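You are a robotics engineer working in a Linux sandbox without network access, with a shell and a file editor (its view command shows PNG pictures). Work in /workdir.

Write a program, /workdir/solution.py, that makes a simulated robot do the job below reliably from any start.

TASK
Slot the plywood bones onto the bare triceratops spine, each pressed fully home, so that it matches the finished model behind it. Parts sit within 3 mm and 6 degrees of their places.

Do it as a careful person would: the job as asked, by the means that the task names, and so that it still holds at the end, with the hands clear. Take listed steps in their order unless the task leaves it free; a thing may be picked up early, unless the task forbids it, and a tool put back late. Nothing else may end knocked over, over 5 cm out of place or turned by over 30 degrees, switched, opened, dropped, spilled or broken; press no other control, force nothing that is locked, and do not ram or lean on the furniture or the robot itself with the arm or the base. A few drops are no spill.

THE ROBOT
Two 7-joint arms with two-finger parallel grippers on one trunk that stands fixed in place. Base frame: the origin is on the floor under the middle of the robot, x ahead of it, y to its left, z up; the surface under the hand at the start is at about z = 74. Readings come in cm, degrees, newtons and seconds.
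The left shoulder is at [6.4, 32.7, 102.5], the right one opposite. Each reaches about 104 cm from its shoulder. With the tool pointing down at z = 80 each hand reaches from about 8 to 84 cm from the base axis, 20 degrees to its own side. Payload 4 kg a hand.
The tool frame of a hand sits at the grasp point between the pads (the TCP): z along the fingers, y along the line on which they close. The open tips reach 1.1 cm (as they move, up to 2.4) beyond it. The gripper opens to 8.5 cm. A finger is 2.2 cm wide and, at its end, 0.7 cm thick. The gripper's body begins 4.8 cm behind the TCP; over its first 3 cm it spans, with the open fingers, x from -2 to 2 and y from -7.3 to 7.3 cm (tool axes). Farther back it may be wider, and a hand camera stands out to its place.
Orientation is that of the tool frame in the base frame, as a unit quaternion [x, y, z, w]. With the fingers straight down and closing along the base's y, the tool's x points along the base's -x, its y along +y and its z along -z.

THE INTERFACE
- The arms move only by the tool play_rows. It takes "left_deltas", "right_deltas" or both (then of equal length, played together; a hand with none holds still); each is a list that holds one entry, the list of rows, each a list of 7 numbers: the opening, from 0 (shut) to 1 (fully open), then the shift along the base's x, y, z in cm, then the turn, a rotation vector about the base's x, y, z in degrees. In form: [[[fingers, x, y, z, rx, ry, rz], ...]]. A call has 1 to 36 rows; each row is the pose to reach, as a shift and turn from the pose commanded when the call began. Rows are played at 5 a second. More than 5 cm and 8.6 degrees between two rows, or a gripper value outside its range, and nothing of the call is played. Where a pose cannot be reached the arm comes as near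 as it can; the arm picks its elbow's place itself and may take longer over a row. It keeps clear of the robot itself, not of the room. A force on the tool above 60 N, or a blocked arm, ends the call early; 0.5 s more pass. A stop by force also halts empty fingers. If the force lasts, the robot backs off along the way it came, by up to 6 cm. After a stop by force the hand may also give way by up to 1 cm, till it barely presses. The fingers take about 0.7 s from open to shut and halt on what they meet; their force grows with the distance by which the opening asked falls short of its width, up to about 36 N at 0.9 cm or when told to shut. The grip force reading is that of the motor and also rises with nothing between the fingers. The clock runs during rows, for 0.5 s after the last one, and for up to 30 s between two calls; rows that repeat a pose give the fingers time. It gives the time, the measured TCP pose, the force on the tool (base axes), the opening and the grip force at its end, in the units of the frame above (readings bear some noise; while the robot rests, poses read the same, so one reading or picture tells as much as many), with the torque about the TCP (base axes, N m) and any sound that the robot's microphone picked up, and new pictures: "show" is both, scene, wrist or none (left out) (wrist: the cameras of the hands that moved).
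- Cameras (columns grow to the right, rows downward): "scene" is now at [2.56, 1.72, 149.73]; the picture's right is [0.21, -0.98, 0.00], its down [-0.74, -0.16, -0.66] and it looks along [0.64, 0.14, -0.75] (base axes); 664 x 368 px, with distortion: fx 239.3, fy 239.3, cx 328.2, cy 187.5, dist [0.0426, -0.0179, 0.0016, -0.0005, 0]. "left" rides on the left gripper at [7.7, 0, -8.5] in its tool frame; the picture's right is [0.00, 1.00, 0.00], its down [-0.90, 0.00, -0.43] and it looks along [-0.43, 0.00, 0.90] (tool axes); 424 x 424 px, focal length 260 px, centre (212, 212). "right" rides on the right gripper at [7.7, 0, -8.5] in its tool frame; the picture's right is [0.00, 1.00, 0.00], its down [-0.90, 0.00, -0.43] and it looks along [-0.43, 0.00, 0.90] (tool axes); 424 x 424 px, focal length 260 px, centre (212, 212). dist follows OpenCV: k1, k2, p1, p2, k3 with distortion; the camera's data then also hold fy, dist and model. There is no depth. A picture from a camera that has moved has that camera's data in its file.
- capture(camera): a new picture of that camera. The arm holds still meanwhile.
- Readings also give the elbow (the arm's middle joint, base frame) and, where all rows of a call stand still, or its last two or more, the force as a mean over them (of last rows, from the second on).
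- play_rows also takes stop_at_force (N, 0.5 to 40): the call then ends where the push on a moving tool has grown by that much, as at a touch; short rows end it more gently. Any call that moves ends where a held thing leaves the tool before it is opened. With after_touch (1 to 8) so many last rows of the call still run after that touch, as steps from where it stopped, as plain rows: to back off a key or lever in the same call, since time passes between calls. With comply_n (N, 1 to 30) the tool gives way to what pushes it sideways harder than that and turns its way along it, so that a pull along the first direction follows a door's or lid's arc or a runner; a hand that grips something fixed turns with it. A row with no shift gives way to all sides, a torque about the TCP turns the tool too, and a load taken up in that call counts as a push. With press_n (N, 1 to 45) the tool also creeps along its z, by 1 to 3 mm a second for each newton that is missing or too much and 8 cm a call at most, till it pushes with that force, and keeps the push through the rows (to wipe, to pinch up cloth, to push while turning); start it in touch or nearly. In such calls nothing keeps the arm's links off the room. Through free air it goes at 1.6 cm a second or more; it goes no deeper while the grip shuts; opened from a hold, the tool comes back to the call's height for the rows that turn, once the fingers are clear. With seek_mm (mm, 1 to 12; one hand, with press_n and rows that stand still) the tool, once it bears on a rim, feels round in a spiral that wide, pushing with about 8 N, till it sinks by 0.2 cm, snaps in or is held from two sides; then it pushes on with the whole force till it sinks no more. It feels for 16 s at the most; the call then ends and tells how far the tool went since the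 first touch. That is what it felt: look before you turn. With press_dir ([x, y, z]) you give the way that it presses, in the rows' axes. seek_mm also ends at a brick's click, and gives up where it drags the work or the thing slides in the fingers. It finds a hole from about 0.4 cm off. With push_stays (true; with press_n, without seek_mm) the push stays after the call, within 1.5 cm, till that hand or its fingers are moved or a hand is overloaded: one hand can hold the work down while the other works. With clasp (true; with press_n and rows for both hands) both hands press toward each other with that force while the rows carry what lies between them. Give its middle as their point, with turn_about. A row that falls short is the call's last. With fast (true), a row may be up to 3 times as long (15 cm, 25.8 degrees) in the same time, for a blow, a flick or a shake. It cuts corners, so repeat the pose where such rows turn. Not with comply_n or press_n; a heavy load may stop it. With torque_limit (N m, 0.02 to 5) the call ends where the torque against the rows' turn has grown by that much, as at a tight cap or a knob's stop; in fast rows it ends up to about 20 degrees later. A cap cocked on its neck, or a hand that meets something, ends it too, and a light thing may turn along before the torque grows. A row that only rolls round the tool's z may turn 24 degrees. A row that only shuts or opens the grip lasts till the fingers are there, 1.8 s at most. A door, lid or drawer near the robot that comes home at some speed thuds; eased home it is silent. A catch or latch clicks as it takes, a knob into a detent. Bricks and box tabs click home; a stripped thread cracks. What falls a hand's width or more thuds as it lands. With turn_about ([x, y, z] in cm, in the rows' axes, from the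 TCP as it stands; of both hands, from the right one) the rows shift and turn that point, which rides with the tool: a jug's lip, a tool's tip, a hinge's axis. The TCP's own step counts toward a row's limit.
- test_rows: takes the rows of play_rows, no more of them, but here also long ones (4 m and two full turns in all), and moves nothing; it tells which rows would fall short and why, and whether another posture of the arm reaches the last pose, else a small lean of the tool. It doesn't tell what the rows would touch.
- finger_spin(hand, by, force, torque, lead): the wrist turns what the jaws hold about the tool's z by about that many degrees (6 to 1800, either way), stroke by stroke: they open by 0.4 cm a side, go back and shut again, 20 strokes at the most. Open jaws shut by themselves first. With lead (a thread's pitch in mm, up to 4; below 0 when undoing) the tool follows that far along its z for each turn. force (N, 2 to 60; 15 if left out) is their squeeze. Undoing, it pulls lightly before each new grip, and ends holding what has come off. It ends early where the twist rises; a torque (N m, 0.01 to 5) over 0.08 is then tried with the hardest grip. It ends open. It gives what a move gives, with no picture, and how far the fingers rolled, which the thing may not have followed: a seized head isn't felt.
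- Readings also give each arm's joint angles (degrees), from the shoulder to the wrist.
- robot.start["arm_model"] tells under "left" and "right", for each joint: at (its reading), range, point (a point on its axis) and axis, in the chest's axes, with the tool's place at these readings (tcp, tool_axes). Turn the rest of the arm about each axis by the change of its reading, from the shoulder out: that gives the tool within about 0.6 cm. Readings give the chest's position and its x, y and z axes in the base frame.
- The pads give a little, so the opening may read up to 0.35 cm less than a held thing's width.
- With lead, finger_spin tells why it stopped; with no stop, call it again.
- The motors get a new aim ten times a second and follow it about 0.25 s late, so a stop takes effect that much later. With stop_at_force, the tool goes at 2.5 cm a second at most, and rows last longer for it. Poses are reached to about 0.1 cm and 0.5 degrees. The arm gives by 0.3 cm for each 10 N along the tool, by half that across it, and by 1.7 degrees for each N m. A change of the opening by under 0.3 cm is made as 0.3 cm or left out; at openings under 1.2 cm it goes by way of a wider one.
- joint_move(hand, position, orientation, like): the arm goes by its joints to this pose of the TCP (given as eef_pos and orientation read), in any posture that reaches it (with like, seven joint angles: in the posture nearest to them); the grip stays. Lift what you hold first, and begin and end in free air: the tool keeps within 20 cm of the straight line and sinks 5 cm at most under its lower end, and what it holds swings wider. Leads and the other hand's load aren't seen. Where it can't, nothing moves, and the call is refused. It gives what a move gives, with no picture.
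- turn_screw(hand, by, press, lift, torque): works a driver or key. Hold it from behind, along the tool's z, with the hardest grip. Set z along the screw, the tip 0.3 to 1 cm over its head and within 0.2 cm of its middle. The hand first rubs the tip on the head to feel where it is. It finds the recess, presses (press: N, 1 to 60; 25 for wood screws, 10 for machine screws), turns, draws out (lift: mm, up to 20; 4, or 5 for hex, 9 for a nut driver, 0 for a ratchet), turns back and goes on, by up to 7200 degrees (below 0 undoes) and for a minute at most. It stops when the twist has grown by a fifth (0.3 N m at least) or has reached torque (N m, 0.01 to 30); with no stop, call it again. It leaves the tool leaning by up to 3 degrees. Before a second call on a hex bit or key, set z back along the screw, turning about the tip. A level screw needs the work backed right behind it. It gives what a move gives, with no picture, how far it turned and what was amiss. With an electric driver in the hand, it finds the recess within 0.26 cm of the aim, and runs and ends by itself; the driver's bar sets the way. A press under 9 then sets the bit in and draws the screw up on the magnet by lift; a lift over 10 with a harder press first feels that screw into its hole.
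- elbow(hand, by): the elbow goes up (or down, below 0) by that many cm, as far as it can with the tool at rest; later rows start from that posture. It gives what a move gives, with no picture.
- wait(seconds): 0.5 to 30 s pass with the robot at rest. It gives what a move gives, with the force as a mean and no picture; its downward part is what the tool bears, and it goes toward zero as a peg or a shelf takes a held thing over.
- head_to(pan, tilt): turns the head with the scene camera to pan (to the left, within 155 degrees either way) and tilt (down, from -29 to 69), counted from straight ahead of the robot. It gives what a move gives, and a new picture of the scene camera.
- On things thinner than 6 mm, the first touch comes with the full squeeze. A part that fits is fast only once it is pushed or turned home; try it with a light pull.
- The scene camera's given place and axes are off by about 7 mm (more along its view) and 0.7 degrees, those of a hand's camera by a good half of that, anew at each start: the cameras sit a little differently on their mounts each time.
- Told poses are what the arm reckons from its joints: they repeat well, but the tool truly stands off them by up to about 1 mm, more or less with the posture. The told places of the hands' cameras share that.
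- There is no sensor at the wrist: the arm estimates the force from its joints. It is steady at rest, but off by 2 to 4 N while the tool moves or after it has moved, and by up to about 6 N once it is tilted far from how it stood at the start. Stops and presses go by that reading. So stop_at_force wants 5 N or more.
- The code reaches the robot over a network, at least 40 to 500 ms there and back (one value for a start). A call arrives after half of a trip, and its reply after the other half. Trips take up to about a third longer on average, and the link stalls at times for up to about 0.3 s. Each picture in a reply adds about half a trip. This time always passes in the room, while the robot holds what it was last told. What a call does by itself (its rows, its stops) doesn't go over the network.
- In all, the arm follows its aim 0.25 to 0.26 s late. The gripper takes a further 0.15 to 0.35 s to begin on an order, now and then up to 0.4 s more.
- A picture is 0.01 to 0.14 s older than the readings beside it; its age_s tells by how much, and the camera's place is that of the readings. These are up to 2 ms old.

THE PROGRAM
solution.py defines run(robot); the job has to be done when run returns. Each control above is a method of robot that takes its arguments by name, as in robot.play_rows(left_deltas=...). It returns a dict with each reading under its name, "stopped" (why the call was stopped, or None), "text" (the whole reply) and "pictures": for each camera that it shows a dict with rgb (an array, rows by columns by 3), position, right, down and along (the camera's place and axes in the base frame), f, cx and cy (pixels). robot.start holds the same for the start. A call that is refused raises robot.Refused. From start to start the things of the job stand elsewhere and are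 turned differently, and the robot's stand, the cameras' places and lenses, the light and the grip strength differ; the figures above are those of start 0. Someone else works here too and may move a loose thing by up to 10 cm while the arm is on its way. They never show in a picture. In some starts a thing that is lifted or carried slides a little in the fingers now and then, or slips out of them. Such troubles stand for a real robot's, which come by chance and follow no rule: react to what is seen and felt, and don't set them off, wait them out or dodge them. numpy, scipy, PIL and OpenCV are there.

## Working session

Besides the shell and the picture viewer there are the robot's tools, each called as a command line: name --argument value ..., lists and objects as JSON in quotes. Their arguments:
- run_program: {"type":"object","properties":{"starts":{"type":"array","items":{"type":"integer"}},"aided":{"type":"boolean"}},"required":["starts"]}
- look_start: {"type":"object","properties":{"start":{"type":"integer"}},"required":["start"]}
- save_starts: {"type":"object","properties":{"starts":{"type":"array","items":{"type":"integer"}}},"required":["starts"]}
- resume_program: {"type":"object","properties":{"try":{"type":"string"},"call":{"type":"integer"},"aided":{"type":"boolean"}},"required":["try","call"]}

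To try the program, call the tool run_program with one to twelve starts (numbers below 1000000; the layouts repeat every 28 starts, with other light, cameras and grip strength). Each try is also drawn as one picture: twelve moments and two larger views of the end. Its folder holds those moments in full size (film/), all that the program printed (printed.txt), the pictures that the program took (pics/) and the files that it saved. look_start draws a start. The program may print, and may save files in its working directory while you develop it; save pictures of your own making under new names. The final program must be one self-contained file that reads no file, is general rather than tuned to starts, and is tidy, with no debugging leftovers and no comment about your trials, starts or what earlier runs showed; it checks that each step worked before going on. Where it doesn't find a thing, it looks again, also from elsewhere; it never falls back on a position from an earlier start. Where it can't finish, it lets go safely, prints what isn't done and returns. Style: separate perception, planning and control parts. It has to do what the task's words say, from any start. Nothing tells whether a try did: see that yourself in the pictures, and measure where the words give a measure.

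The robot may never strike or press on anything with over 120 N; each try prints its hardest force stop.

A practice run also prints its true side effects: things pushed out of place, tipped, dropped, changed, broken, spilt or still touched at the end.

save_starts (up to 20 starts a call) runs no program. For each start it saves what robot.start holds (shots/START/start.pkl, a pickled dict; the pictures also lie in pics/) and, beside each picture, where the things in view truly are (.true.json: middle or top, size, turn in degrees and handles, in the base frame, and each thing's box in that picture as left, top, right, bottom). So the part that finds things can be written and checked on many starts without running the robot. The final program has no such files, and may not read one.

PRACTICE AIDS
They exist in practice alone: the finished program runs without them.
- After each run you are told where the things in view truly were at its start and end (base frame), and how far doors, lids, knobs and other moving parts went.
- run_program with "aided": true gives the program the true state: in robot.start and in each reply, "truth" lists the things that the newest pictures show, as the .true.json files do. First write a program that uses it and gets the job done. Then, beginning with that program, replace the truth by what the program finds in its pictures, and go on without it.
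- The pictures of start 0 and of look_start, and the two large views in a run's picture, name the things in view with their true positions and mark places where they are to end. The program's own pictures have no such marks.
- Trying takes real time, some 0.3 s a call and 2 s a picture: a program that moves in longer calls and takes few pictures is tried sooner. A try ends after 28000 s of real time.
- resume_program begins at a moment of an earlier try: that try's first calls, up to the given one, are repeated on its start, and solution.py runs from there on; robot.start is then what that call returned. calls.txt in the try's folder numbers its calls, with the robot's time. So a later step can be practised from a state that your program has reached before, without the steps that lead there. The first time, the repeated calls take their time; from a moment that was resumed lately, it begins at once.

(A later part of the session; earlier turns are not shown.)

View /workdir/runs/018_start121/film.png

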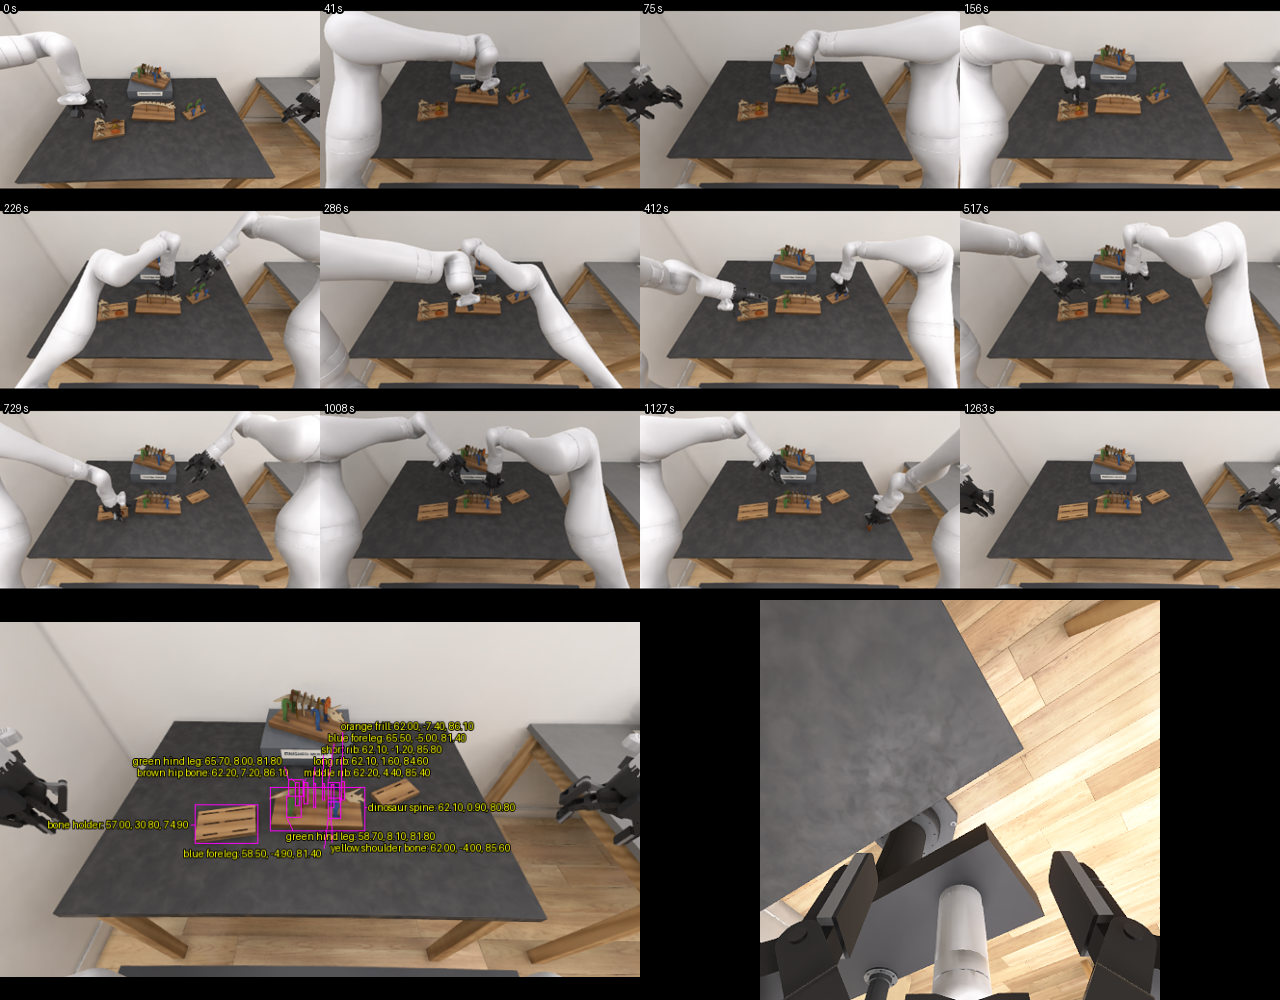

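```bash
cd /workdir; grep -n "spine \[" runs/018_start121/trace.txt | cut -c1-150 | head -40; grep -n "slide" runs/018_start121/trace.txt | head -20
```

```text
13:      spine [70.05  0.57 74.  ] -95.0 ERR [-0.85 -1.53] -1.0
34:        spine [70.71  1.84 74.  ] -93.5 ERR [-0.19 -0.26] 0.5
40:        spine [70.68  2.35 74.01] -93.5 ERR [-0.22  0.25] 0.5
44:      spine [70.95  2.   74.03] -93.8 ERR [ 0.05 -0.1 ] 0.2
65:        spine [70.45  2.06 74.  ] -93.4 ERR [-0.45 -0.04] 0.6
74:        spine [71.32  2.1  74.  ] -93.6 ERR [0.42 0.  ] 0.4
78:      spine [70.97  2.05 74.02] -93.7 ERR [ 0.07 -0.05] 0.3
95:      spine [-3.85  0.05 -0.01] 0.14609676199949245 right [ 0.84  0.   12.69]
97:    > slide  spine [67.1  1.5 74. ] right [ 0.8  0.  12.7]
98:      > sight  right spine [70.9  0.6 86.7]
103:          spine [70.93  1.99 73.97] -93.7 ERR [ 0.03 -0.11] 0.3
114:      spine [-4.2  0.   0. ] 0.0 right [ 0.84  0.   12.69]
115:    > slide  spine [66.7  1.4 74. ] right [ 0.8  0.  12.7]
116:      > sight  right spine [70.8  0.6 86.7]
121:          spine [62.18  1.03 73.98] -90.8 ERR [ 0.08 -0.17] 0.2
156:      spine [62.19  0.96 74.  ] -90.8 ERR [ 0.09 -0.24] 0.2
165:      spine [62.17  1.01 74.  ] -90.8 ERR [ 0.07 -0.19] 0.2
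214:      spine [62.2   1.08 74.03] -90.8 ERR [ 0.1  -0.12] 0.2
223:      spine [62.15  1.07 74.02] -90.8 ERR [ 0.05 -0.13] 0.2
274:      spine [62.21  1.06 73.99] -90.8 ERR [ 0.11 -0.14] 0.2
283:      spine [62.17  1.02 73.99] -90.8 ERR [ 0.07 -0.18] 0.2
334:  DROP moved spine [-8.7  -0.78]
346:      spine [53.48  0.31 74.  ] -88.4 ERR [-8.62 -0.89] 2.6
352:      spine [62.14  0.88 73.98] -90.8 ERR [ 0.04 -0.32] 0.2
355:      spine [62.24  1.06 73.98] -90.8 ERR [ 0.14 -0.14] 0.2
366:      spine [62.2   1.09 73.98] -90.8 ERR [ 0.1  -0.11] 0.2
376:      spine [62.21  0.97 73.98] -90.8 ERR [ 0.11 -0.23] 0.2
425:      spine [62.18  1.09 74.  ] -90.8 ERR [ 0.08 -0.11] 0.2
434:      spine [62.15  1.05 74.01] -90.8 ERR [ 0.05 -0.15] 0.2
484:      spine [62.23  1.06 74.01] -90.8 ERR [ 0.13 -0.14] 0.2
493:      spine [62.23  1.08 74.02] -90.8 ERR [ 0.13 -0.12] 0.2
542:      spine [62.2   1.02 74.  ] -90.8 ERR [ 0.1  -0.18] 0.2
551:      spine [62.15  0.99 73.99] -90.7 ERR [ 0.05 -0.21] 0.3
650:      spine [62.19  1.02 74.  ] -90.8 ERR [ 0.09 -0.18] 0.2
659:      spine [62.16  1.04 74.  ] -90.8 ERR [ 0.06 -0.16] 0.2
707:      spine [62.19  1.05 74.02] -90.8 ERR [ 0.09 -0.15] 0.2
716:      spine [62.18  1.05 74.01] -90.8 ERR [ 0.08 -0.15] 0.2
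816:      spine [62.21  1.1  73.99] -90.8 ERR [ 0.11 -0.1 ] 0.2
825:      spine [62.21  1.1  74.03] -90.8 ERR [ 0.11 -0.1 ] 0.2
836:      spine [62.19  1.08 74.03] -90.9 ERR [ 0.09 -0.12] 0.1
94:    > plan_slide   
97:    > slide  spine [67.1  1.5 74. ] right [ 0.8  0.  12.7]
113:    > plan_slide   
115:    > slide  spine [66.7  1.4 74. ] right [ 0.8  0.  12.7]
123:    > plan_slide   
```

```bash
cd /workdir; sed -n 735,870p runs/018_start121/trace.txt | cut -c1-230
```

```text
  = None cpu 7.9
> is_due  frill False
  = True cpu 0.0
> advance  frill
  > take  frill
    > untwist 
    > sight  left bone holder [53.6 25.6 80.6]
      #264 t718 l 13r [53.58 25.7  93.89] F [ 2.  -0.4  0.1] gap 8.47 [-19, 34, -39, 89, 18, 62, 56] 
      #265 capture {'camera': 'left'}
      > locate  bone holder  
        fit [0.71 0.71] slack [ 0.   -0.    0.01  0.01  0.   -0.  ]
        bone holder [57.15 30.78 74.02] -79.4 ERR [ 0.05 -0.02] 0.6
      =  cpu 0.8
    DROP moved bone holder [-4.49 -1.8 ]
    > pinch  left [49.1 23.8 80.6]
      #266 t720 l 2r [53.58 25.7  93.89] F [ 1.9 -0.5  0.1] gap 2.03 [-19, 34, -39, 89, 18, 63, 56] 
      #267 t729 l 28r [49.06 23.93 80.61] F [ 1.1 -0.9  0.3] gap 2.03 [-13, 40, -32, 107, 25, 38, 48] 
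      #268 t730 l 2r [49.06 23.93 80.61] F [ 1.  -0.9  0.4] gap 0.0 [-13, 40, -32, 107, 25, 38, 48] 
      #269 t732 l 2r [49.06 23.93 80.61] F [ 1.  -0.8  0.3] gap 2.0 [-13, 40, -32, 107, 25, 38, 48] 
      > withdraw  left
        #270 t735 l 13r [49.08 23.93 93.97] F [ 0.9 -1.2  0.7] gap 2.0 [-19, 28, -40, 98, 16, 58, 55] 
      = False cpu 0.0
    TROUBLE the fingers did not find it in its holder
  TROUBLE the fingers did not find it in its holder
PRINT frill: the fingers did not find it in its holder
> recover 
  > get_clear  left
    #271 t736 l 3r [49.07 23.92 93.95] F [ 1.2 -1.4  0.8] gap 2.0 [-19, 28, -40, 98, 16, 58, 55] 
  > get_clear  right
  > untwist 
> advance  frill
  > search  frill
    > observe  frill   
      #272 t740 r 13r [ 35.21 -52.1  104.98] F [ 0.1  0.6 -1.1] gap 8.53 [-16, 6, 20, 100, -2, 75, 3] 
      #273 t741 l 6r [ 49.06  26.32 108.13] F [ 2.2 -0.2  1.1] gap 8.53 [-43, 26, -54, 83, -3, 78, 83] 
      #274 capture {'camera': 'left'}
      > locate  bone holder  
        fit [0.33 0.89] slack [ 0. -0.  0.  0.  0. -0.]
        bone holder [57.2  30.81 74.01] -79.5 ERR [0.1  0.01] 0.5
    > examine  frill   
      > observe  frill   
        #275 t747 l 21r [48.01 28.7  98.7 ] F [-0.3 -0.5  0.6] gap 8.53 [-17, 16, -17, 102, -10, 57, -54] 
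        #276 t750 l 13r [47.57 29.84 93.86] F [ 0.8 -0.7  1.9] gap 8.53 [-2, 15, -2, 112, -8, 42, -130] 
        #277 capture {'camera': 'left'}
        > locate  bone holder  
          fit [0.82 0.82] slack [-0.   -0.    0.    0.01 -0.   -0.  ]
          bone holder [57.12 30.79 74.01] -79.6 ERR [ 0.02 -0.01] 0.4
      > observe  frill   
        #278 t756 l 20r [50.53 23.83 93.9 ] F [ 1.5 -0.6  1.9] gap 8.53 [-7, 29, -32, 94, 21, 62, -24] 
        #279 t760 l 18r [52.78 19.21 93.9 ] F [ 0.6 -1.   0.5] gap 8.53 [-6, 47, -55, 76, 40, 87, 71] 
        #280 capture {'camera': 'left'}
        > locate  bone holder  
          fit [0.8  0.79] slack [-0.   -0.    0.01  0.01 -0.    0.  ]
          bone holder [57.14 30.78 74.02] -79.4 ERR [ 0.04 -0.02] 0.6
      > locate_stray  frill   
        stray 0.68 [53.63 25.58 77.73] normal [-0.98 -0.18  0.02] ERR [ 0.03 -0.02  0.03] tilt 30/0
        = 0.6815532159918792 cpu 7.1
      = True cpu 9.3
    = None cpu 10.3
  > pick_up  frill
    > plan_pickup   frill [7.6 0.  9.1] 
      right cost 0.3 face w0.6 wk0.0 at [0.   0.   5.92] fwd [ 0.  0. -1.] dir [-0.11  0.49 -0.86] in [ 0.27 -1.23  2.16] out [0. 0. 0.]
    #281 t776 l 21r [ 35.67  51.35 104.67] F [-0.5 -2.  -0.1] gap 8.53 [-53, 8, -24, 99, 3, 74, -2] 
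    #282 t777 l 3r [ 35.28  52.11 104.93] F [ 1.6 -0.9  1. ] gap 8.53 [-53, 8, -23, 98, 3, 75, -4] 
    #283 t783 r 24r [54.14 22.92 93.66] F [-0.5 -0.5  0.1] gap 8.53 [30, 58, -24, 45, -7, 65, 61] 
    #284 t784 r 2r [54.12 22.96 93.63] F [-0.6 -0.5  0.1] gap 2.0 [30, 58, -24, 45, -7, 65, 61] 
    #285 t790 r 20r [54.1  22.94 82.38] F [-0.3  0.8  2.3] gap 2.0 [29, 64, -24, 53, -7, 52, 66] 
    #286 t792 r 6r [53.81 24.13 80.18] F [1.  0.4 1.1] gap 2.0 [30, 66, -24, 52, -7, 50, 66] 
    #287 t794 r 2r [53.82 24.12 80.21] F [0.9 0.3 1.1] gap 0.61 [30, 66, -24, 52, -7, 50, 66] 
    #288 t802 r 28r [53.79 24.12 97.37] F [-1.4 -0.8 -0.6] gap 0.61 [32, 57, -24, 38, -6, 71, 58] 
    holds frill right tilt 0 tool in piece [0.   0.   5.92] pad 4.8
  > regrasp  frill
    relay 0.0 None
  > hover  right frill
    #289 t807 r 17r [62.07 -7.09 97.39] F [-0.5  2.7  0.6] gap 0.61 [27, 46, 6, 49, -4, 84, -23] 
    > watch  right frill
      #290 t811 l 15r [63.55  8.41 99.83] F [ 1.1  0.3 -0.3] gap 8.53 [-6, 44, -28, 64, -15, 68, -83] 
    #291 capture {'camera': 'right'}
    #292 capture {'camera': 'left'}
    > gauge  frill  
      fit [0.53] slack [-0.06 -0.02 -0.05  0.07  0.04  0.01]
      spine [62.21  1.1  73.99] -90.8 ERR [ 0.11 -0.1 ] 0.2
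      grip [-0.08  0.01  0.16 -0.02  1.29  0.02] mounted [-0.1 -0.1  0. ] [-0.  -0.   0.2]
      piece off seat [ 0.03 -0.02  8.52 -0.05  1.25  0.13]
    #293 t817 r 17r [61.93 -7.13 91.63] F [-0.8 -1.   2.8] gap 0.61 [28, 47, 8, 59, -5, 73, -22] 
  > insert  frill
    #294 capture {'camera': 'right'}
    #295 capture {'camera': 'left'}
    > gauge  frill  
      fit [0.61] slack [-0.05  0.   -0.07  0.05  0.04  0.03]
      spine [62.21  1.1  74.03] -90.8 ERR [ 0.11 -0.1 ] 0.2
      grip [-0.09  0.02  0.23 -0.04  1.89  0.03] mounted [-0.2 -0.   0. ] [ 0.  -0.   0.2]
      piece off seat [-0.   -0.01  2.8  -0.01  0.55  0.13]
    > press right [62.  -7.1 88.8]
      #296 t822 r 16r [61.89 -7.07 90.44] F [-0.9 -2.5  2.3] gap 0.61 [29, 47, 8, 61, -5, 70, -23] STOP stopped in row 11 (right hand): the force on the tool changed by as much as was asked; the commanded pose now lies on the row'
      = False cpu 0.0
    #297 t823 r 4r [61.88 -7.07 91.63] F [-1.7 -1.  -0.6] gap 0.61 [29, 46, 8, 60, -5, 72, -23] 
    #298 capture {'camera': 'right'}
    #299 capture {'camera': 'left'}
    > gauge  frill  
      fit [0.63] slack [-0.07  0.01 -0.05  0.04  0.03  0.03]
      spine [62.19  1.08 74.03] -90.9 ERR [ 0.09 -0.12] 0.1
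      grip [-0.08  0.03  0.21 -0.06  1.67  0.04] mounted [-0.2  0.   0. ] [ 0.  -0.   0.2]
      piece off seat [-0.02  0.03  2.75 -0.03 -0.19  0.16]
    > press right [62.  -7.1 88.8]
      #300 t828 r 16r [61.89 -7.08 90.44] F [-1.6 -0.9  3.6] gap 0.61 [29, 47, 8, 61, -5, 70, -23] STOP stopped in row 10 (right hand): the force on the tool changed by as much as was asked; the commanded pose now lies on the row'
      = False cpu 0.0
    #301 t830 r 4r [61.88 -7.11 91.65] F [-0.1 -1.5  0.3] gap 0.61 [28, 46, 8, 60, -5, 72, -23] 
    #302 capture {'camera': 'right'}
    #303 capture {'camera': 'left'}
    > gauge  frill  
      fit [0.6] slack [-0.06  0.01 -0.06  0.04  0.03  0.04]
      spine [62.2   1.07 74.03] -90.9 ERR [ 0.1  -0.03] 0.1
      grip [-0.07  0.03  0.22 -0.07  1.64  0.04] mounted [-0.2  0.1  0.1] [ 0.  -0.   0.2]
      piece off seat [-0.    0.01  2.78 -0.05 -0.21  0.17]
    > press right [62.  -7.1 88.8]
      #304 t835 r 16r [61.89 -7.1  90.41] F [ 0.5 -0.1  3.7] gap 0.61 [28, 47, 7, 60, -5, 71, -23] STOP stopped in row 10 (right hand): the force on the tool changed by as much as was asked; the commanded pose now lies on the row'
      = False cpu 0.0
    #305 t836 r 4r [61.88 -7.16 91.68] F [-0.8  0.5 -0.6] gap 0.61 [28, 47, 8, 59, -5, 73, -23] 
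    #306 capture {'camera': 'right'}
    #307 capture {'camera': 'left'}
    > gauge  frill  
      fit [0.61] slack [-0.06  0.01 -0.06  0.04  0.03  0.03]
      spine [62.19  1.02 74.03] -90.8 ERR [ 0.09 -0.08] 0.2
      grip [-0.07  0.03  0.2  -0.08  1.29  0.04] mounted [-0.2  0.   0.1] [ 0.  -0.   0.2]
      piece off seat [-0.03 -0.    2.8  -0.06 -0.04 -0.34]
    > press right [62.  -7.2 88.8]
      #308 t841 r 16r [61.95 -7.15 90.41] F [-1.   2.7  2.6] gap 0.61 [28, 47, 7, 60, -5, 71, -22] STOP stopped in row 10 (right hand): the force on the tool changed by as much as was asked; the commanded pose now lies on the row'
      = False cpu 0.0
    #309 t843 r 4r [61.95 -7.22 91.66] F [-0.9  0.3  0.5] gap 0.61 [28, 47, 7, 59, -5, 73, -22] 
    TROUBLE it does not go into its slot
  TROUBLE it does not go into its slot
PRINT frill: it does not go into its slot
> recover 
  > get_clear  left
  > get_clear  right
```

```bash
cd /workdir; sed -n 92,128p runs/018_start121/trace.txt | cut -c1-230; sed -n 1330,1479p runs/018_start121/trace.txt | cut -c1-200 | grep -v "^ *#" | tail -90
```

```text
    =  cpu 9.2
  > make_room 
    > plan_slide   
      spine [-3.85  0.05 -0.01] 0.14609676199949245 right [ 0.84  0.   12.69]
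      =  cpu 27.8
    > slide  spine [67.1  1.5 74. ] right [ 0.8  0.  12.7]
      > sight  right spine [70.9  0.6 86.7]
        #28 t118 r 17r [70.78  0.69 98.7 ] F [0.9 1.  0.5] gap 8.53 [14, 65, -46, 17, 25, 92, 58] 
        #29 capture {'camera': 'right'}
        > locate  spine  
          fit [0.74 0.74 0.72] slack [ 0.    0.   -0.01 -0.    0.    0.  ]
          spine [70.93  1.99 73.97] -93.7 ERR [ 0.03 -0.11] 0.3
        =  cpu 1.2
      > pinch  right [70.8  0.6 86.7]
        #30 t121 r 2r [70.79  0.69 98.71] F [0.7 1.  0.6] gap 2.0 [14, 65, -46, 17, 25, 92, 58] 
        #31 t127 r 21r [70.73  0.63 86.68] F [-1.   0.3  0.8] gap 2.0 [8, 68, -47, 38, 27, 72, 54] 
        #32 t128 r 2r [70.73  0.63 86.69] F [-1.   0.2  0.8] gap 0.0 [8, 68, -47, 38, 27, 72, 54] 
        #33 t130 r 2r [70.73  0.63 86.69] F [-0.9  0.3  0.9] gap 2.0 [8, 68, -47, 38, 27, 72, 54] 
        > withdraw  right
          #34 t132 r 8r [70.74  0.61 94.15] F [-0.1  1.1 -1.2] gap 2.0 [11, 65, -47, 29, 25, 82, 55] 
        = False cpu 0.0
    > plan_slide   
      spine [-4.2  0.   0. ] 0.0 right [ 0.84  0.   12.69]
    > slide  spine [66.7  1.4 74. ] right [ 0.8  0.  12.7]
      > sight  right spine [70.8  0.6 86.7]
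        #35 t135 r 4r [70.79  0.61 98.69] F [0.2 0.9 0.6] gap 8.53 [15, 66, -46, 16, 25, 93, 58] 
        #36 capture {'camera': 'right'}
        > locate  spine  
          fit [0.31 0.76 0.28] slack [ 0.    0.   -0.01  0.01 -0.01 -0.  ]
          spine [62.18  1.03 73.98] -90.8 ERR [ 0.08 -0.17] 0.2
        =  cpu 1.6
    > plan_slide   
    = None cpu 32.3
  = None cpu 63.1
> is_due  hip bone False
  = True cpu 0.0
> advance  hip bone
  > set_down  frill
    > get_clear  right
  > straighten  left
  > straighten  right
> is_due  hip bone False
  = False cpu 0.0
> is_due  shoulder bone False
  = False cpu 0.0
> is_due  hind leg False
  = False cpu 0.0
> is_due  hind leg False
  = False cpu 0.0
> is_due  foreleg False
  = False cpu 0.0
> is_due  foreleg False
  = False cpu 0.0
> is_due  middle rib False
  = False cpu 0.0
> is_due  long rib False
  = False cpu 0.0
> is_due  short rib False
  = False cpu 0.0
> is_due  frill False
  = True cpu 0.0
> advance  frill
  > search  frill
    > observe  frill   
    > examine  frill   
      > observe  frill   
      > observe  frill   
      > locate_stray  frill   
        stray 0.58 [ 51.27 -43.18  76.78] normal [-0.22 -0.98  0.  ] ERR [ 0.17  0.02 -0.12] tilt 134/133
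        = 0.5785634831217394 cpu 3.7
      = True cpu 4.4
    = None cpu 4.8
  > pick_up  frill
    > plan_pickup   frill [7.6 0.  9.1] 
      right cost 2.0 face w0.6 wk0.0 at [2.71 0.   0.88] fwd [-0.64  0.    0.77] dir [ 0.11 -0.03 -0.99] in [-0.27  0.07  2.48] out [0. 0. 0.]
    holds frill right tilt 140 tool in piece [2.71 0.   0.88] pad 4.0
  > regrasp  frill
    relay 1.9 face w0.6 wk0.0 at [0.11 0.   5.91] fwd [-0.17  0.   -0.98] [-0.21  0.91 -0.37] [-0.21 -0.91 -0.37]
    > hand_over  frill  [48.9 -2.9 99.1]
      > gauge_held  frill  True
        fit [0.62] slack [ 0.01 -0.01  0.   -0.    0.   -0.  ] [-0.03 -0.   -0.    0.   -0.02 -0.  ]
        in hand [ 0.06 -0.01 -0.1  -0.01 -0.01 -0.04] ERR [0.08 0.07 0.03] tilt 77/77
    relay 0.4 None
  > hover  left frill
    > watch  left frill
    > gauge  frill  
      fit [0.68] slack [ 0.02  0.02 -0.02 -0.02  0.04  0.01]
      spine [62.19  0.79 74.  ] -90.8 ERR [ 0.09 -0.11] 0.2
      grip [ 0.05 -0.    0.01 -0.01  0.8  -0.  ] mounted [-0.  -0.1 -0. ] [ 0.1 -0.   0. ]
      piece off seat [ 0.09 -0.01  8.39 -0.01  0.77 -0.08]
  > insert  frill
    > gauge  frill  
      fit [0.67] slack [ 0.03  0.05 -0.03 -0.04  0.03 -0.  ]
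      spine [62.17  0.79 74.03] -90.8 ERR [ 0.07 -0.11] 0.2
      grip [ 0.04  0.    0.03 -0.01  1.02  0.01] mounted [-0.  0. -0.] [ 0.2 -0.   0.1]
      piece off seat [-0.02 -0.01  2.81  0.03  0.22 -0.09]
    > press left [62.1 -7.4 89. ]
      =  cpu 0.0
  > release  frill
    > sits_home  left frill 
      > withdraw  left
      > gauge_seated  frill 
        fit [0.62] slack [-0.02  0.02 -0.01 -0.01 -0.    0.01]
        seated [ 0.   -0.    0.02 -0.    0.14 -0.05]
      =  cpu 0.9
  = None cpu 13.7
> is_due  hip bone True
  = False cpu 0.0
> is_due  shoulder bone True
  = False cpu 0.0
> is_due  hind leg True
  = False cpu 0.0
> is_due  hind leg True
  = False cpu 0.0
> is_due  foreleg True
  = False cpu 0.0
> is_due  foreleg True
  = False cpu 0.0
> is_due  middle rib True
  = False cpu 0.0
> is_due  long rib True
  = False cpu 0.0
> is_due  short rib True
  = False cpu 0.0
> is_due  frill True
  = False cpu 0.0
PRINT done 10 CPU 271 calls 518 t 1262.6
```

```bash
cd /workdir; cat src/36_strays.py; cat src/20_kit.py
```

```text
# How each colour looks beside the table's, as (log red/green, log blue/green, log brightness):
# its middle, how far light and shade move it either way, and its scatter.
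LOOKS = {"rim": ((0.34, -0.42, -0.3), (0.07, -0.12, -0.3), (0.045, 0.07, 0.22)),
         "brown": ((0.41, -0.5, -0.12), (0.08, -0.09, -0.38), (0.04, 0.05, 0.2)),
         "pale": ((0.05, -0.19, 0.5), (0.08, -0.15, -0.37), (0.035, 0.05, 0.22)),
         "yellow": ((0.21, -0.95, 0.25), (0.08, -0.18, -0.35), (0.06, 0.12, 0.28)),
         "orange": ((0.53, -0.65, 0.0), (0.17, -0.15, -0.45), (0.06, 0.1, 0.24)),
         "green": ((-0.26, -0.55, 0.1), (0.04, -0.1, -0.5), (0.1, 0.11, 0.3)),
         "blue": ((-0.36, 0.33, 0.0), (0.14, -0.09, -0.3), (0.1, 0.1, 0.38))}
SCATTER = {"table": (0.03, 0.035, 0.25), "wood": (0.04, 0.05, 0.2), "grey": (0.04, 0.06, 1), "ply": (0.07, 0.1, 0.35)}
STRAY_STEPS = (7, 5, 4, 3, 2, 2)
CERTAIN = 0.62
OVEREXPOSED = 232


def nearest_shade(shade, colour):
    """The shade of that colour which comes nearest to this one."""
    middle, way, scatter = (np.array(values, np.float32) for values in LOOKS[colour])
    share = ((shade - middle) / scatter ** 2) @ way / ((way / scatter) ** 2).sum()
    return middle + np.clip(share, -1, 1)[..., None] * way


def unclipped(view, colour):
    """The view's shades, with overexposed channels set as that colour would have them."""
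    brightest = np.subtract(*LOOKS[colour][:2], dtype=np.float32)
    tint = np.insert(brightest[:2], 1, 0)
    logs = np.insert(view.shade[..., :2], 1, 0, 2) + view.shade[..., 2:]
    clipped = (view.rgb > OVEREXPOSED) & (colour not in ("rim", "brown"))
    red, green, blue = np.moveaxis(np.where(clipped, (logs - tint).max(2, keepdims=True) + tint, logs), 2, 0)
    return np.dstack([red - green, blue - green, np.where(clipped.any(2), brightest[2], green)])


def colour_cost(view, colour):
    shade, scatter = unclipped(view, colour), np.float32(LOOKS[colour][2])
    return (((shade - nearest_shade(shade, colour)) / scatter) ** 2).sum(2) + 2 * np.log(scatter.prod()) + 1.5


class Clue:
    """For each pixel of a view, how strongly it speaks for (1) or against (-1) a stray piece."""

    def __init__(self, world, view, piece):
        self.view, bodies = view, world.bodies()
        labels, nearness = (image[1::FINE, 1::FINE] for image in render(view, bodies))
        pixels = np.stack(np.meshgrid(*map(np.arange, view.mask.shape[::-1])), -1)
        rays = np.insert((pixels - view.centre) / view.focal, 2, 1, -1) @ view.pose[:3, :3].T
        to_table = (view.pose[2, 3] - TABLE_HEIGHT) / np.maximum(-rays[..., 2], 1e-3)
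        self.depth = np.minimum(to_table, 1 / np.maximum(nearness, 1e-4)).astype(np.float32)
        on_table = world.inside_table(view.pose[:3, 3] + rays * to_table[..., None]) > 1.5
        counts = (view.mask > 0) & ((labels > 0) | on_table)

        expected, scatter = np.zeros_like(view.shade), np.zeros_like(view.shade) + np.float32(SCATTER["table"])
        for label in np.unique(labels[counts]):
            here = labels == label
            shade, plate = np.median(view.shade[here & counts], 0), bodies[(int(label) - 1) // FACES].plate
            if label and plate.colour in LOOKS:
                expected[here] = nearest_shade(shade, plate.rim if label % FACES else plate.colour)
                scatter[here] = SCATTER["ply"]
            else:
                expected[here], scatter[here] = shade, SCATTER[plate.colour if label else "table"]
        near = np.ones((5, 5), np.uint8)
        scatter = cv2.dilate(scatter, near)
        off = view.shade - np.clip(view.shade, cv2.erode(expected, near), cv2.dilate(expected, near))
        surprise = np.minimum(((off / scatter) ** 2).sum(2), 16)
        face, rim = (np.clip((surprise + 2 * np.log(scatter.prod(2)) - colour_cost(view, colour)) / 6, -1, 1)
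                     for colour in (piece.plate.colour, "rim"))
        self.map = (np.maximum(face, np.minimum(np.maximum(rim, surprise / 4 - 3.8), 0.3)) * counts).astype(np.float32)

    def at(self, points, blur):
        """What the view says of these points; nothing where they are hidden."""
        rows = points.reshape(-1, points.shape[-2], 3)
        hidden = transform(inverse(self.view.pose), rows)[..., 2] > self.view.sample(self.depth, rows) + 0.6
        return (self.view.sample(cv2.GaussianBlur(self.map, (0, 0), blur), rows) * ~hidden).reshape(points.shape[:-1])


def lattice(low, high, step):
    return np.stack(np.meshgrid(*(np.arange(a, b + step / 2, step) for a, b in zip(low, high)), indexing="ij"), -1)


def likely_places(world, clues, lost_at):
    """The few places over the table to which the clues point most."""
    points = lattice((*world.table_top.min(0), TABLE_HEIGHT + 0.6), (*world.table_top.max(0), TABLE_HEIGHT + 15), 0.8)
    said = np.array([clue.at(points, 1.0) for clue in clues])
    total = said.sum(0).clip(0)
    agreed = (2 * total / np.maximum(np.abs(said).sum(0), 1) - 1).clip(0) * total * said.max(0) ** 2
    score = gaussian_filter(agreed, 2, mode="constant")
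    score /= 1 + np.linalg.norm(points[..., :2] - lost_at[:2], axis=-1) / 25
    for _ in range(3):
        best = np.unravel_index(score.argmax(), score.shape)
        if score[best] > 0.01:
            yield points[best]
        score[np.linalg.norm(points - points[best], axis=-1) < 6] = 0


@functools.cache
def attitudes(symmetric):
    """Rotations that cover all the ways in which a plate may lie, in groups with the same normal."""
    groups = []
    for slope in np.arange(0, 91 if symmetric else 181, 15):
        for side in np.linspace(0, 360, int(24 * np.sin(np.radians(slope))) + 1, endpoint=False):
            tipped = turn(UP * side) @ turn((90 + slope, 0, 0))
            groups.append([tipped @ turn((0, spin, 0)) for spin in range(0, 360, 12)])
    return np.array(groups)


def stray_guesses(world, clues, piece, place):
    """The poses near a place in which a piece best covers what the clues show, the best first."""
    step, reach, pad = 0.4, 11, 14
    points = lattice(place - step * (reach + pad), place + step * (reach + pad), step)
    buried = world.above_ground(points) < -0.2
    volumes = np.array([np.where(buried, -1, clue.at(points, 1.5)) for clue in clues], np.float32)
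    sights = np.array([unit(place - clue.view.pose[:3, 3]) for clue in clues])
    spots = np.insert(piece.plate.inner_points(0.55), 1, 0, 1) - piece.plate.middle

    def weights(axes):
        return np.abs(sights @ axes[:, 1]).astype(np.float32) + 0.15

    def score(frame):
        cells = ((transform(frame, spots) - points[0, 0, 0]) / step).T
        return weights(frame[:3, :3]) @ [map_coordinates(volume, cells, order=1).mean() for volume in volumes]

    rough = []
    for group in attitudes(piece.kind not in CARRIERS):
        volume = np.tensordot(weights(group[0]), volumes, 1)
        windows = np.lib.stride_tricks.sliding_window_view(volume, (2 * reach + 1,) * 3)
        for axes in group:
            sums = windows[tuple((np.round(spots @ axes.T / step).astype(int) + pad).T)].sum(0)
            best = np.array(np.unravel_index(sums.argmax(), sums.shape))
            rough.append((sums.max(), pose(points[tuple(best + pad)], axes)))
    guesses = []
    for frame in distinct(piece.kind, rough, 16):
        for size in (1, 1, 0.5, 0.5, 0.25):
            for move in np.vstack([np.eye(6), -np.eye(6)]) * size:
                frame = max(frame, frame @ pose(0.3 * move[:3], turn(6 * move[3:])), key=score)
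        guesses.append((score(frame), frame))
    return [(score(frame), frame @ pose(-piece.plate.middle)) for frame in distinct(piece.kind, guesses, 7)]


def outline_guesses(board, views, piece):
    """The poses, flat on a board, in which a bone's outline best follows edges; its colour may pass for wood."""
    step, top, plate = 0.15, board.fixed[0], piece.plate
    corner = top.plate.high + (4, 4, PLY)
    points = transform(top.pose, lattice(corner * (-1, -1, 1), corner, step)[:, :, 0])
    tensor = 0
    for view in views:
        image = view.sample(np.log(cv2.GaussianBlur(view.rgb, (0, 0), 0.7) + 3), points)
        gx, gy = (cv2.Sobel(image, cv2.CV_32F, *order) for order in ((0, 1), (1, 0)))
        xx, xy, yy = (gx * gx).sum(2), (gx * gy).sum(2), (gy * gy).sum(2)
        tensor += np.array([xx - yy, 2 * xy]) * view.sample(view.mask, points) / (xx + yy + 0.1)
    sides = np.roll(plate.border, -1, 0) - plate.border
    rated = []
    for yaw in range(0, 360, 4):
        axes = turn(UP * yaw) @ turn((90, 0, 0))
        flat, reach = axes[:2, ::2], int(np.linalg.norm(plate.high - plate.middle) / step) + 2
        cells = np.round((plate.border + sides / 2 - plate.middle[::2]) @ flat.T / step).astype(int) + reach
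        doubled = -((sides @ flat.T) @ (1, 1j)) ** 2 / np.linalg.norm(sides, axis=1)
        kernels = np.zeros((2, 2 * reach + 1, 2 * reach + 1), np.float32)
        kernels[:, cells[:, 0], cells[:, 1]] = doubled.real, doubled.imag
        score = sum(cv2.filter2D(layer, -1, kernel, borderType=cv2.BORDER_CONSTANT)
                    for layer, kernel in zip(tensor, kernels))
        best = np.unravel_index(score.argmax(), score.shape)
        rated.append((score[best], pose(points[best] - UP * PLY / 2, top.pose[:3, :3] @ axes) @ pose(-plate.middle)))
    return distinct(piece.kind, rated, 2)


def distinct(kind, rated, count):
    """The best of the rated poses that are not alike."""
    kept = []
    for _, frame in sorted(rated, key=lambda entry: -entry[0]):
        if len(kept) == count:
            break
        if not any(np.all(np.array(separation(same, old)) < (1, 22)) for old in kept for same in equivalents(kind, frame)):
            kept.append(frame)
    return kept


def locate_stray(world, piece, clues, lost_at, usual):
    """Puts a lost piece where the clues most suggest that it lies. Returns how well its edges bear that out.

    usual are poses into which it may have dropped straight down.
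    """
    def showing(point):
        return [clue for clue in clues if clue.view.shows(point)][-6:]

    def scenes(guess):
        piece.link.pose, views = guess, [clue.view for clue in showing(transform(guess, piece.plate.middle))]
        return [(view.around(piece.middle, 8), world.bodies() + [piece]) for view in views if len(views) > 1]

    def fitted(guess, whatever_colour=SURE):
        seen = scenes(guess)
        found = fit(seen, {piece.link: LOOSE_PLAY, **{view.slack: PAIR_PLAY for view, _ in seen}}, STRAY_STEPS)
        rating, face = support(found, [piece]), transform(piece.pose, piece.plate.dots[::7])
        if seen and rating < whatever_colour:
            colour = np.mean([clue.at(face, 1.0) for clue in showing(transform(guess, piece.plate.middle))])
            rating *= min(1 + 0.6 * colour, 1)
        amount = sum(edges.agreement().sum() for edges in found if edges.body is piece)
        for view, _ in seen:
            view.slack.pose = np.eye(4)
        return rating * amount, rating, piece.link.pose

    def glance(guess):
        return support([edges for scene in scenes(guess) for edges in match(*scene, 3)], [piece])

    rough = [(score / (2 + rank), guess) for rank, place in enumerate(likely_places(world, clues, lost_at))
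             if len(showing(place)) > 1 for score, guess in stray_guesses(world, showing(place), piece, place)]
    best = 0, 0, piece.link.pose
    for guess in distinct(piece.kind, rough, 10) + usual:
        if best[1] < CERTAIN:
            best = max(best, fitted(guess), key=by_first)
    for board in [*world.holders, world.spine]:
        views = [clue.view for clue in showing(board.link.pose[:3, 3])]
        if best[1] < SURE and len(views) > 1 and piece.kind not in CARRIERS:
            best = max(best, *(fitted(guess, FAIR) for guess in outline_guesses(board, views, piece)), key=by_first)
    if piece.kind == "frill" and 0.2 < best[1] < CERTAIN:
        middle = transform(best[2], piece.plate.middle)
        spun = [turned_about(best[2], best[2][:3, 1] * angle, middle) for angle in range(15, 360, 15)]
        best = max(best, *map(fitted, sorted(spun, key=glance)[-3:]), key=by_first)
    _, rating, piece.link.pose = best
    return rating
# ======================================================================================
# The kit: shapes of its pieces, how they stand in their holders and how they join
# ======================================================================================

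TABLE_HEIGHT = 74.0
PLINTH_HEIGHT = 9.0
PLY = 0.6
HOLDER_FLOOR = 0.7
HOLDER_DEPTH = 1.1
JOINT_OVERLAP = 2.3


def bone(slot_top, flank, colour):
    """A symmetric bone: the slot at its middle, one flank, and the tab on top."""
    slot = [(0, slot_top + 0.05), (0.33, slot_top + 0.05), (0.33, slot_top - 0.77), (0.48, slot_top - 1.03)]
    tab = [(0.78, slot_top + 1.72), (0.69, slot_top + 3.12), (0, slot_top + 3.31)]
    return Plate(mirrored(slot + flank + tab), PLY, colour)


GIRDLE = [(1.24, 0.93), (2.21, 0.02), (4.5, 0.02), (4.5, 2.0), (3.95, 2.0), (3.83, 1.7), (3.83, 0.99),
          (3.18, 0.99), (3.18, 1.72), (3.05, 2.0), (2.6, 2.0)]
SHAPES = {
    "hip bone": bone(2.0, GIRDLE + [(1.89, 3.43)], "brown"),
    "shoulder bone": bone(2.0, GIRDLE + [(1.26, 3.45)], "yellow"),
    "short rib": bone(2.2, [(0.85, 1.29), (1.16, 1.53), (1.41, 1.36), (1.45, 0.89), (1.32, 0.44), (1.1, 0.18),
                            (1.21, 0), (1.67, 0), (2.02, 0.5), (2.26, 1.26), (2.23, 2.2), (2.01, 2.91),
                            (1.51, 3.46)], "pale"),
    "middle rib": bone(3.6, [(0.88, 2.72), (1.46, 2.93), (1.72, 2.72), (1.86, 1.97), (1.8, 0.99), (1.52, 0.16),
                             (1.62, 0), (2.08, 0), (2.35, 0.7), (2.62, 1.65), (2.66, 2.7), (2.6, 3.5),
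                             (2.36, 4.22), (1.93, 4.67)], "pale"),
    "long rib": bone(5.2, [(0.99, 4.36), (1.62, 4.53), (1.94, 4.31), (2.12, 3.5), (2.15, 1.99), (2.02, 0.87),
                           (1.81, 0.18), (1.92, 0), (2.38, 0), (2.64, 0.9), (2.89, 2.18), (2.97, 3.77),
                           (2.89, 4.93), (2.61, 5.76), (2.19, 6.22)], "pale"),
    "frill": Plate(mirrored([(0, 1.15), (0.33, 1.15), (0.33, 0.27), (0.46, 0), (1.38, 0), (2.58, 1.28), (2.49, 2.18),
                             (2.98, 2.9), (2.5, 3.61), (2.59, 4.5), (1.82, 4.87), (1.51, 5.66), (0.67, 5.61),
                             (0, 6.08)]), PLY, "orange"),
    "foreleg": Plate([(-2.25, 6.09), (-1.43, 5.96), (-1.27, 6.23), (-1.27, 7.2), (-0.61, 7.2), (-0.61, 6.22),
                      (-0.5, 6.0), (-0.29, 5.97), (-0.43, 3.31), (-0.06, 1.32), (-0.34, 0), (2.27, 0), (2.16, 0.51),
                      (1.1, 1.01), (1.04, 3.38), (1.44, 5.76), (1.25, 7.24), (1.03, 8.18), (0.5, 8.87),
                      (-0.36, 9.15), (-1.22, 9.04), (-1.91, 8.53), (-2.29, 7.71)], PLY, "blue"),
    "hind leg": Plate([(2.35, 6.41), (2.45, 7.88), (2.17, 8.83), (1.44, 9.48), (0.32, 9.82), (-0.88, 9.6),
                       (-1.65, 9.05), (-2.08, 8.13), (-2.34, 6.26), (-1.95, 3.53), (-2.35, 1.04), (-2.49, -0.05),
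                       (0.39, -0.05), (0.36, 0.35), (-0.91, 0.86), (-0.3, 3.62), (0.33, 6.36), (0.44, 6.36),
                       (0.55, 6.62), (0.55, 7.67), (1.22, 7.67), (1.22, 6.6), (1.35, 6.32)], PLY, "green"),
}
RIBS = ("short rib", "middle rib", "long rib")

# Where (x, z) each piece meets the floor of the slot that takes it, and those floors.
SLOT_ENDS = {"hip bone": (0, 2.0), "shoulder bone": (0, 2.0), "short rib": (0, 2.2), "middle rib": (0, 3.6),
             "long rib": (0, 5.2), "frill": (0, 1.1), "foreleg": (-0.94, 7.17), "hind leg": (0.89, 7.64)}
SPINE_SLOTS = [(-7.0, 11.48), (-4.2, 11.57), (-1.4, 11.56), (1.4, 11.27), (4.2, 10.98), (7.6, 10.19)]
LEG_SLOT = (3.5, 1.05)
CARRIERS = {"hind leg": ("hip bone", 0), "foreleg": ("shoulder bone", 4)}


def spine_outline():
    back = np.array([(-16.3, 7.96), (-12.6, 10.32), (-10.53, 11.59), (-9.09, 12.3), (-7.5, 12.58), (-5.51, 12.72),
                     (-2.75, 12.79), (0, 12.66), (2.76, 12.33), (5.93, 11.75), (8.1, 11.34)])
    corners = [tuple(p) for p in back if min(abs(p[0] - x) for x, _ in SPINE_SLOTS) > 0.55]
    for (x, floor), side in itertools.product(SPINE_SLOTS, (-1, 1)):
        top = np.interp(x + side * 0.48, *back.T)
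        corners += [(x + side * 0.48, top), (x + side * 0.321, top - 0.27), (x + side * 0.32, floor - 0.02)]
    head = [(9.63, 11.48), (10.31, 11.88), (13.05, 13.56), (13.17, 13.47), (11.02, 10.96), (12.63, 9.97),
            (13.85, 11.1), (13.74, 9.35), (14.94, 8.15), (14.83, 6.94), (13.89, 7.65), (12.35, 7.65), (13.91, 6.98),
            (13.42, 6.45), (10.19, 6.95), (9.05, 8.3), (8.23, 8.83)]
    belly = [(5.36, 9.47), (2.67, 9.92), (-0.08, 10.26), (-2.57, 10.39), (-5.59, 10.29), (-8.07, 10.08),
             (-10.16, 9.64), (-12.58, 8.71), (-16.27, 7.52)]
    return sorted(corners) + head + belly


BASE_OFFSET = -0.5
POST = block(0.44, 0.44, 7.4, "brown")
STAND = [(block(30, 14, 2.6, "wood"), (BASE_OFFSET, 0, 0)), (Plate(spine_outline(), PLY, "pale"), (0, 0, 0)),
         (POST, (-5.6, 0, 2.6)), (POST, (2.8, 0, 2.6))]
BOARDS = {"bone holder": [(block(19, 11.6, 1.8, "wood"), (0, 0, 0))],
          "leg holder": [(block(16, 7.8, 1.8, "wood"), (0, 0, 0))],
          "spine": STAND, "finished model": STAND}
STOCK = {"bone holder": [("hip bone", 4.0, 4.4), ("shoulder bone", 4.0, 0), ("frill", 4.5, -4.4),
                         ("long rib", -5.5, 4.4), ("middle rib", -4.8, 0), ("short rib", -4.8, -4.4)],
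         "leg holder": [("hind leg", 4, 2.5), ("hind leg", -4, 2.5), ("foreleg", 4, -2.5), ("foreleg", -4, -2.5)]}


def slot_end(kind):
    x, z = SLOT_ENDS[kind]
    return np.array([x, 0, z], float)


def seat_on_spine(kind, slot):
    """The pose, in the spine's frame, of a bone that is home in that slot."""
    x, floor = SPINE_SLOTS[slot]
    return pose((x, 0, floor), yaw=90) @ pose(-slot_end(kind))


def seat_of_leg(kind, side):
    """The pose, in the spine's frame, of a leg that is home on that side."""
    carrier = seat_on_spine(*CARRIERS[kind])
    return pose(transform(carrier, (side * LEG_SLOT[0], 0, LEG_SLOT[1])) - slot_end(kind))


def seats(ribs):
    """Every piece's kind and seat, in an order that leaves the fingers room."""
    return ([(kind, seat_on_spine(kind, slot)) for kind, slot in CARRIERS.values()]
            + [(kind, seat_of_leg(kind, side)) for kind in CARRIERS for side in (1, -1)]
            + [(kind, seat_on_spine(kind, slot)) for kind, slot in [*zip(ribs, (1, 2, 3)), ("frill", 5)]])


def equivalents(kind, frame):
    """The poses in which a piece looks the same as at this one."""
    return [frame] if kind in CARRIERS else [frame, frame @ pose(yaw=180)]


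class Body:
    """A plate that hangs on a chain of links."""

    def __init__(self, plate, chain):
        self.plate, self.chain = plate, chain

    @property
    def pose(self):
        return composed(self.chain)

    @property
    def middle(self):
        return transform(self.pose, self.plate.middle)

    def distances(self, points):
        """How far points lie outside the box around the plate."""
        local = transform(inverse(self.pose), points)
        return np.maximum(self.plate.low - local, local - self.plate.high).max(-1)


class Piece(Body):
    """A bone or leg. Its last link is its pose in whatever carries it."""

    def __init__(self, kind, carrier, frame):
        super().__init__(SHAPES[kind], [])
        self.kind, self.link, self.carrier, self.seat = kind, Link(), None, None
        self.first_place = Body(self.plate, [carrier.link, Link(frame)])
        self.put(carrier, frame)

    def put(self, carrier, frame):
        self.carrier, self.link.pose = carrier, np.array(frame)
        self.chain = [carrier.link, self.link]

    def pass_to(self, carrier):
        """Leaves the piece where it is, with another carrier and no plan for its seat."""
        self.put(carrier, inverse(carrier.link.pose) @ self.pose)
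        self.seat = None


class Board:
    """A holder, a stand or the table, with what is fixed to it.

    origin is where it belongs, even after the robot has slid it. A holder is upset if its pieces are not seen to
    stand in their slots.
    """

    def __init__(self, name, height=TABLE_HEIGHT):
        self.name, self.height, self.link = name, height, Link()
        self.found = self.upset = self.slid = False
        self.origin, self.not_at = None, []
        self.fixed = [Body(plate, [self.link, Link(pose(at))]) for plate, at in BOARDS.get(name, [])]

    def level(self):
        now = self.link.pose
        self.link.pose = pose((now[0, 3], now[1, 3], self.height), yaw=bearing(now[:, 0]))


class World:
    """What the robot believes to be where. A lost piece is carried by nowhere, at its last known pose."""

    def __init__(self):
        self.table, self.nowhere, self.table_top = Board("table"), Board("nowhere"), None
        self.table.found = True
        self.holders = [Board(name) for name in STOCK]
        self.spine = Board("spine")
        self.model = Board("finished model", TABLE_HEIGHT + PLINTH_HEIGHT)
        self.boards = [*self.holders, self.spine, self.model]
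        self.plinth = Body(block(29, 37, PLINTH_HEIGHT, "grey"),
                           [self.model.link, Link(pose((BASE_OFFSET, 0, -PLINTH_HEIGHT), yaw=115))])
        self.pieces = [Piece(kind, holder, pose((x, y, HOLDER_FLOOR)))
                       for holder in self.holders for kind, x, y in STOCK[holder.name]]
        self.dress_model(RIBS)

    def dress_model(self, ribs):
        self.model.fixed[len(STAND):] = [Piece(kind, self.model, seat) for kind, seat in seats(ribs)]

    def inside_table(self, points):
        """How far points lie within the edges of the table."""
        sides = ConvexHull(self.table_top).equations
        return -(points[..., :2] @ sides[:, :2].T + sides[:, 2]).max(-1)

    def ground(self):
        """The solid blocks on the table."""
        return [self.plinth] + [board.fixed[0] for board in self.boards]

    def above_ground(self, points):
        """How far points lie outside the table and the blocks on it."""
        return np.min([points[..., 2] - TABLE_HEIGHT] + [body.distances(points) for body in self.ground()], 0)

    def on(self, carrier):
        return [piece for piece in self.pieces if piece.carrier is carrier]

    def group(self, board):
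        return board.fixed + self.on(board)

    def intact(self, board):
        """What can be counted on to be seen of a board."""
        return board.fixed if board.upset else self.group(board)

    def bodies(self):
        fixed = [body for board in self.boards if board.found for body in board.fixed]
        return [self.plinth] * self.model.found + fixed + [piece for piece in self.pieces if piece.carrier.found]
```

```bash
cd /workdir; grep -c "does not go into its slot" runs/*/printed.txt | grep -v ":0"; cat dev/cases.py; ls cases | head -50; cat dev/replay.py; grep -n "def turned_about" -A8 src/10_geometry.py; grep -n "def support" -A14 src/30_perception.py
```

```text
runs/010_start13/printed.txt:2
runs/010_start27/printed.txt:2
runs/010_start3/printed.txt:2
runs/011_start41/printed.txt:4
runs/018_start121/printed.txt:8
exec(open('/workdir/dev/load.py').read())
import os
from multiprocessing import Pool
def load_cases(pattern,what):
    out=[]
    for f in sorted(glob.glob(f'/workdir/cases/{pattern}/cases.pkl')+glob.glob(f'/workdir/runs/{pattern}/cases.pkl')):
        for i,c in enumerate(pickle.load(open(f,'rb'))):
            c['run']=f.split('/')[3]; c['i']=i
            if c['what']==what: out.append(c)
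    return out
class A: pass
def world_of(c):
    w=World(); w.dress_model(('middle rib','long rib','short rib'))
    for b in w.boards: b.origin=b.link.pose=c['boards'][b.name].copy(); b.found=True
    w.table_top=c['table']; names={b.name:b for b in w.boards+[w.table,w.nowhere]}
    for p,(k,n,f,s) in zip(w.pieces,c['pieces']): p.put(names[n],f); p.seat=s
    views=[]
    for v in c.get('views',[]):
        V=View(v['picture'],Link(v['mount'])); V.mask=v['mask'].copy(); views.append(V)
    return w,w.pieces[c['index']],views
def arms_of(c):
    st=pickle.load(open(f"/workdir/runs/{c['run']}/log.pkl",'rb'))[0]; arms=[]
    for h in HANDS: a=A(); a.hand=h; a.shape=hand_shape(8.5); a.model=ArmModel(st,h); arms.append(a)
    return arms
def true_of(c,w,p):
    known=[q.middle for q in w.pieces if q is not p and q.kind==p.kind]
    ts=[t for v in c['views'] for t in v['truth'] or [] if t['name'].endswith(p.kind) and all(np.linalg.norm(k-t['centre'])>1 for k in known)]
    return ts[-1] if ts else None
011_start30
011_start41
016_start105
016_start111
"""python3 dev/replay.py RUN [pictures-from-call [to-call]]: runs the present source on a recorded try."""
import sys,pickle,glob,os
exec(open('/workdir/dev/load.py').read())
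exec(compile(open('/workdir/dev/debug.py').read(),'debug','exec'))
for f in os.environ.get('ADD','').split(): exec(compile(open(f).read(),f,'exec'))
class Done(BaseException): pass
class Fake:
    class Refused(Exception): pass
        s.start,s.log=pickle.load(open(path+'/log.pkl','rb')); s.i=0
    def __getattr__(s,name):
        def f(**k):
            if s.i>=len(s.log) or s.i>=STOP: raise Done()
            n,kk,r=s.log[s.i]; s.i+=1
            if n!=name or set(k)!=set(kk): print('DIVERGED at',s.i,n,name,set(k),set(kk)); raise Done()
            if isinstance(r,str): raise s.Refused(r)
            return r
        return f
path=glob.glob(f'/workdir/runs/{sys.argv[1]}*')[0]
FROM=int(sys.argv[2]) if len(sys.argv)>2 else 10**9; STOP=int(sys.argv[3]) if len(sys.argv)>3 else 10**9
IMS=[]
def hook(scenes,ratings):
    if _STATE['n']>=FROM:
        for v,b in scenes:
            im=overlay(v,b); cv2.putText(im,f"#{_STATE['n']} {max(ratings):.2f}",(10,50),0,1.6,(0,0,255),3); IMS.append(im)
_STATE['hook']=hook; _STATE['replay']=True; _STATE['folder']='/workdir/cases/'+path.split('/')[-1]; os.makedirs(_STATE['folder'],exist_ok=True)
if __name__=='__main__':
    try: run(Fake(path))
    except Done: pass
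    if IMS: montage(IMS[:12],2 if len(IMS)<5 else 3,scale=.7 if len(IMS)<5 else .5)
32:def turned_about(frame, vector, pivot):
33-    axes = turn(vector)
34-    return pose(pivot - axes @ pivot, axes) @ frame
35-
36-
37-def deviation(a, b):
38-    """Shift and rotation vector that lead from pose a to pose b, in the axes of a."""
39-    step = inverse(a) @ b
40-    return np.r_[step[:3, 3], turn_vector(step[:3, :3])]
281:def support(found, bodies, view=None):
282-    """The share of these bodies' edges that the pictures bear out."""
283-    values = [edges.agreement() for edges in found if edges.body in bodies and view in (None, edges.view)]
284-    return sum(value.sum() for value in values) / (sum(len(value) for value in values) + 15)
285-
286-
287-def colour_samples(bodies, frame):
288-    """Points that should show a certain colour, as (point in that frame, colour, weight)."""
289-    groups = {"wood": [], "surround": [], "ply": []}
290-    for body in bodies:
291-        plate, to_frame = body.plate, inverse(frame) @ body.pose
292-        if plate.colour == "wood":
293-            length, width, height = plate.high
294-            for x, y in itertools.product(np.linspace(-1, 1, 9) * (length - 0.7), np.linspace(-1, 1, 5) * (width - 0.7)):
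295-                groups["wood"].append((transform(to_frame, (x, y, height)), "wood"))
```

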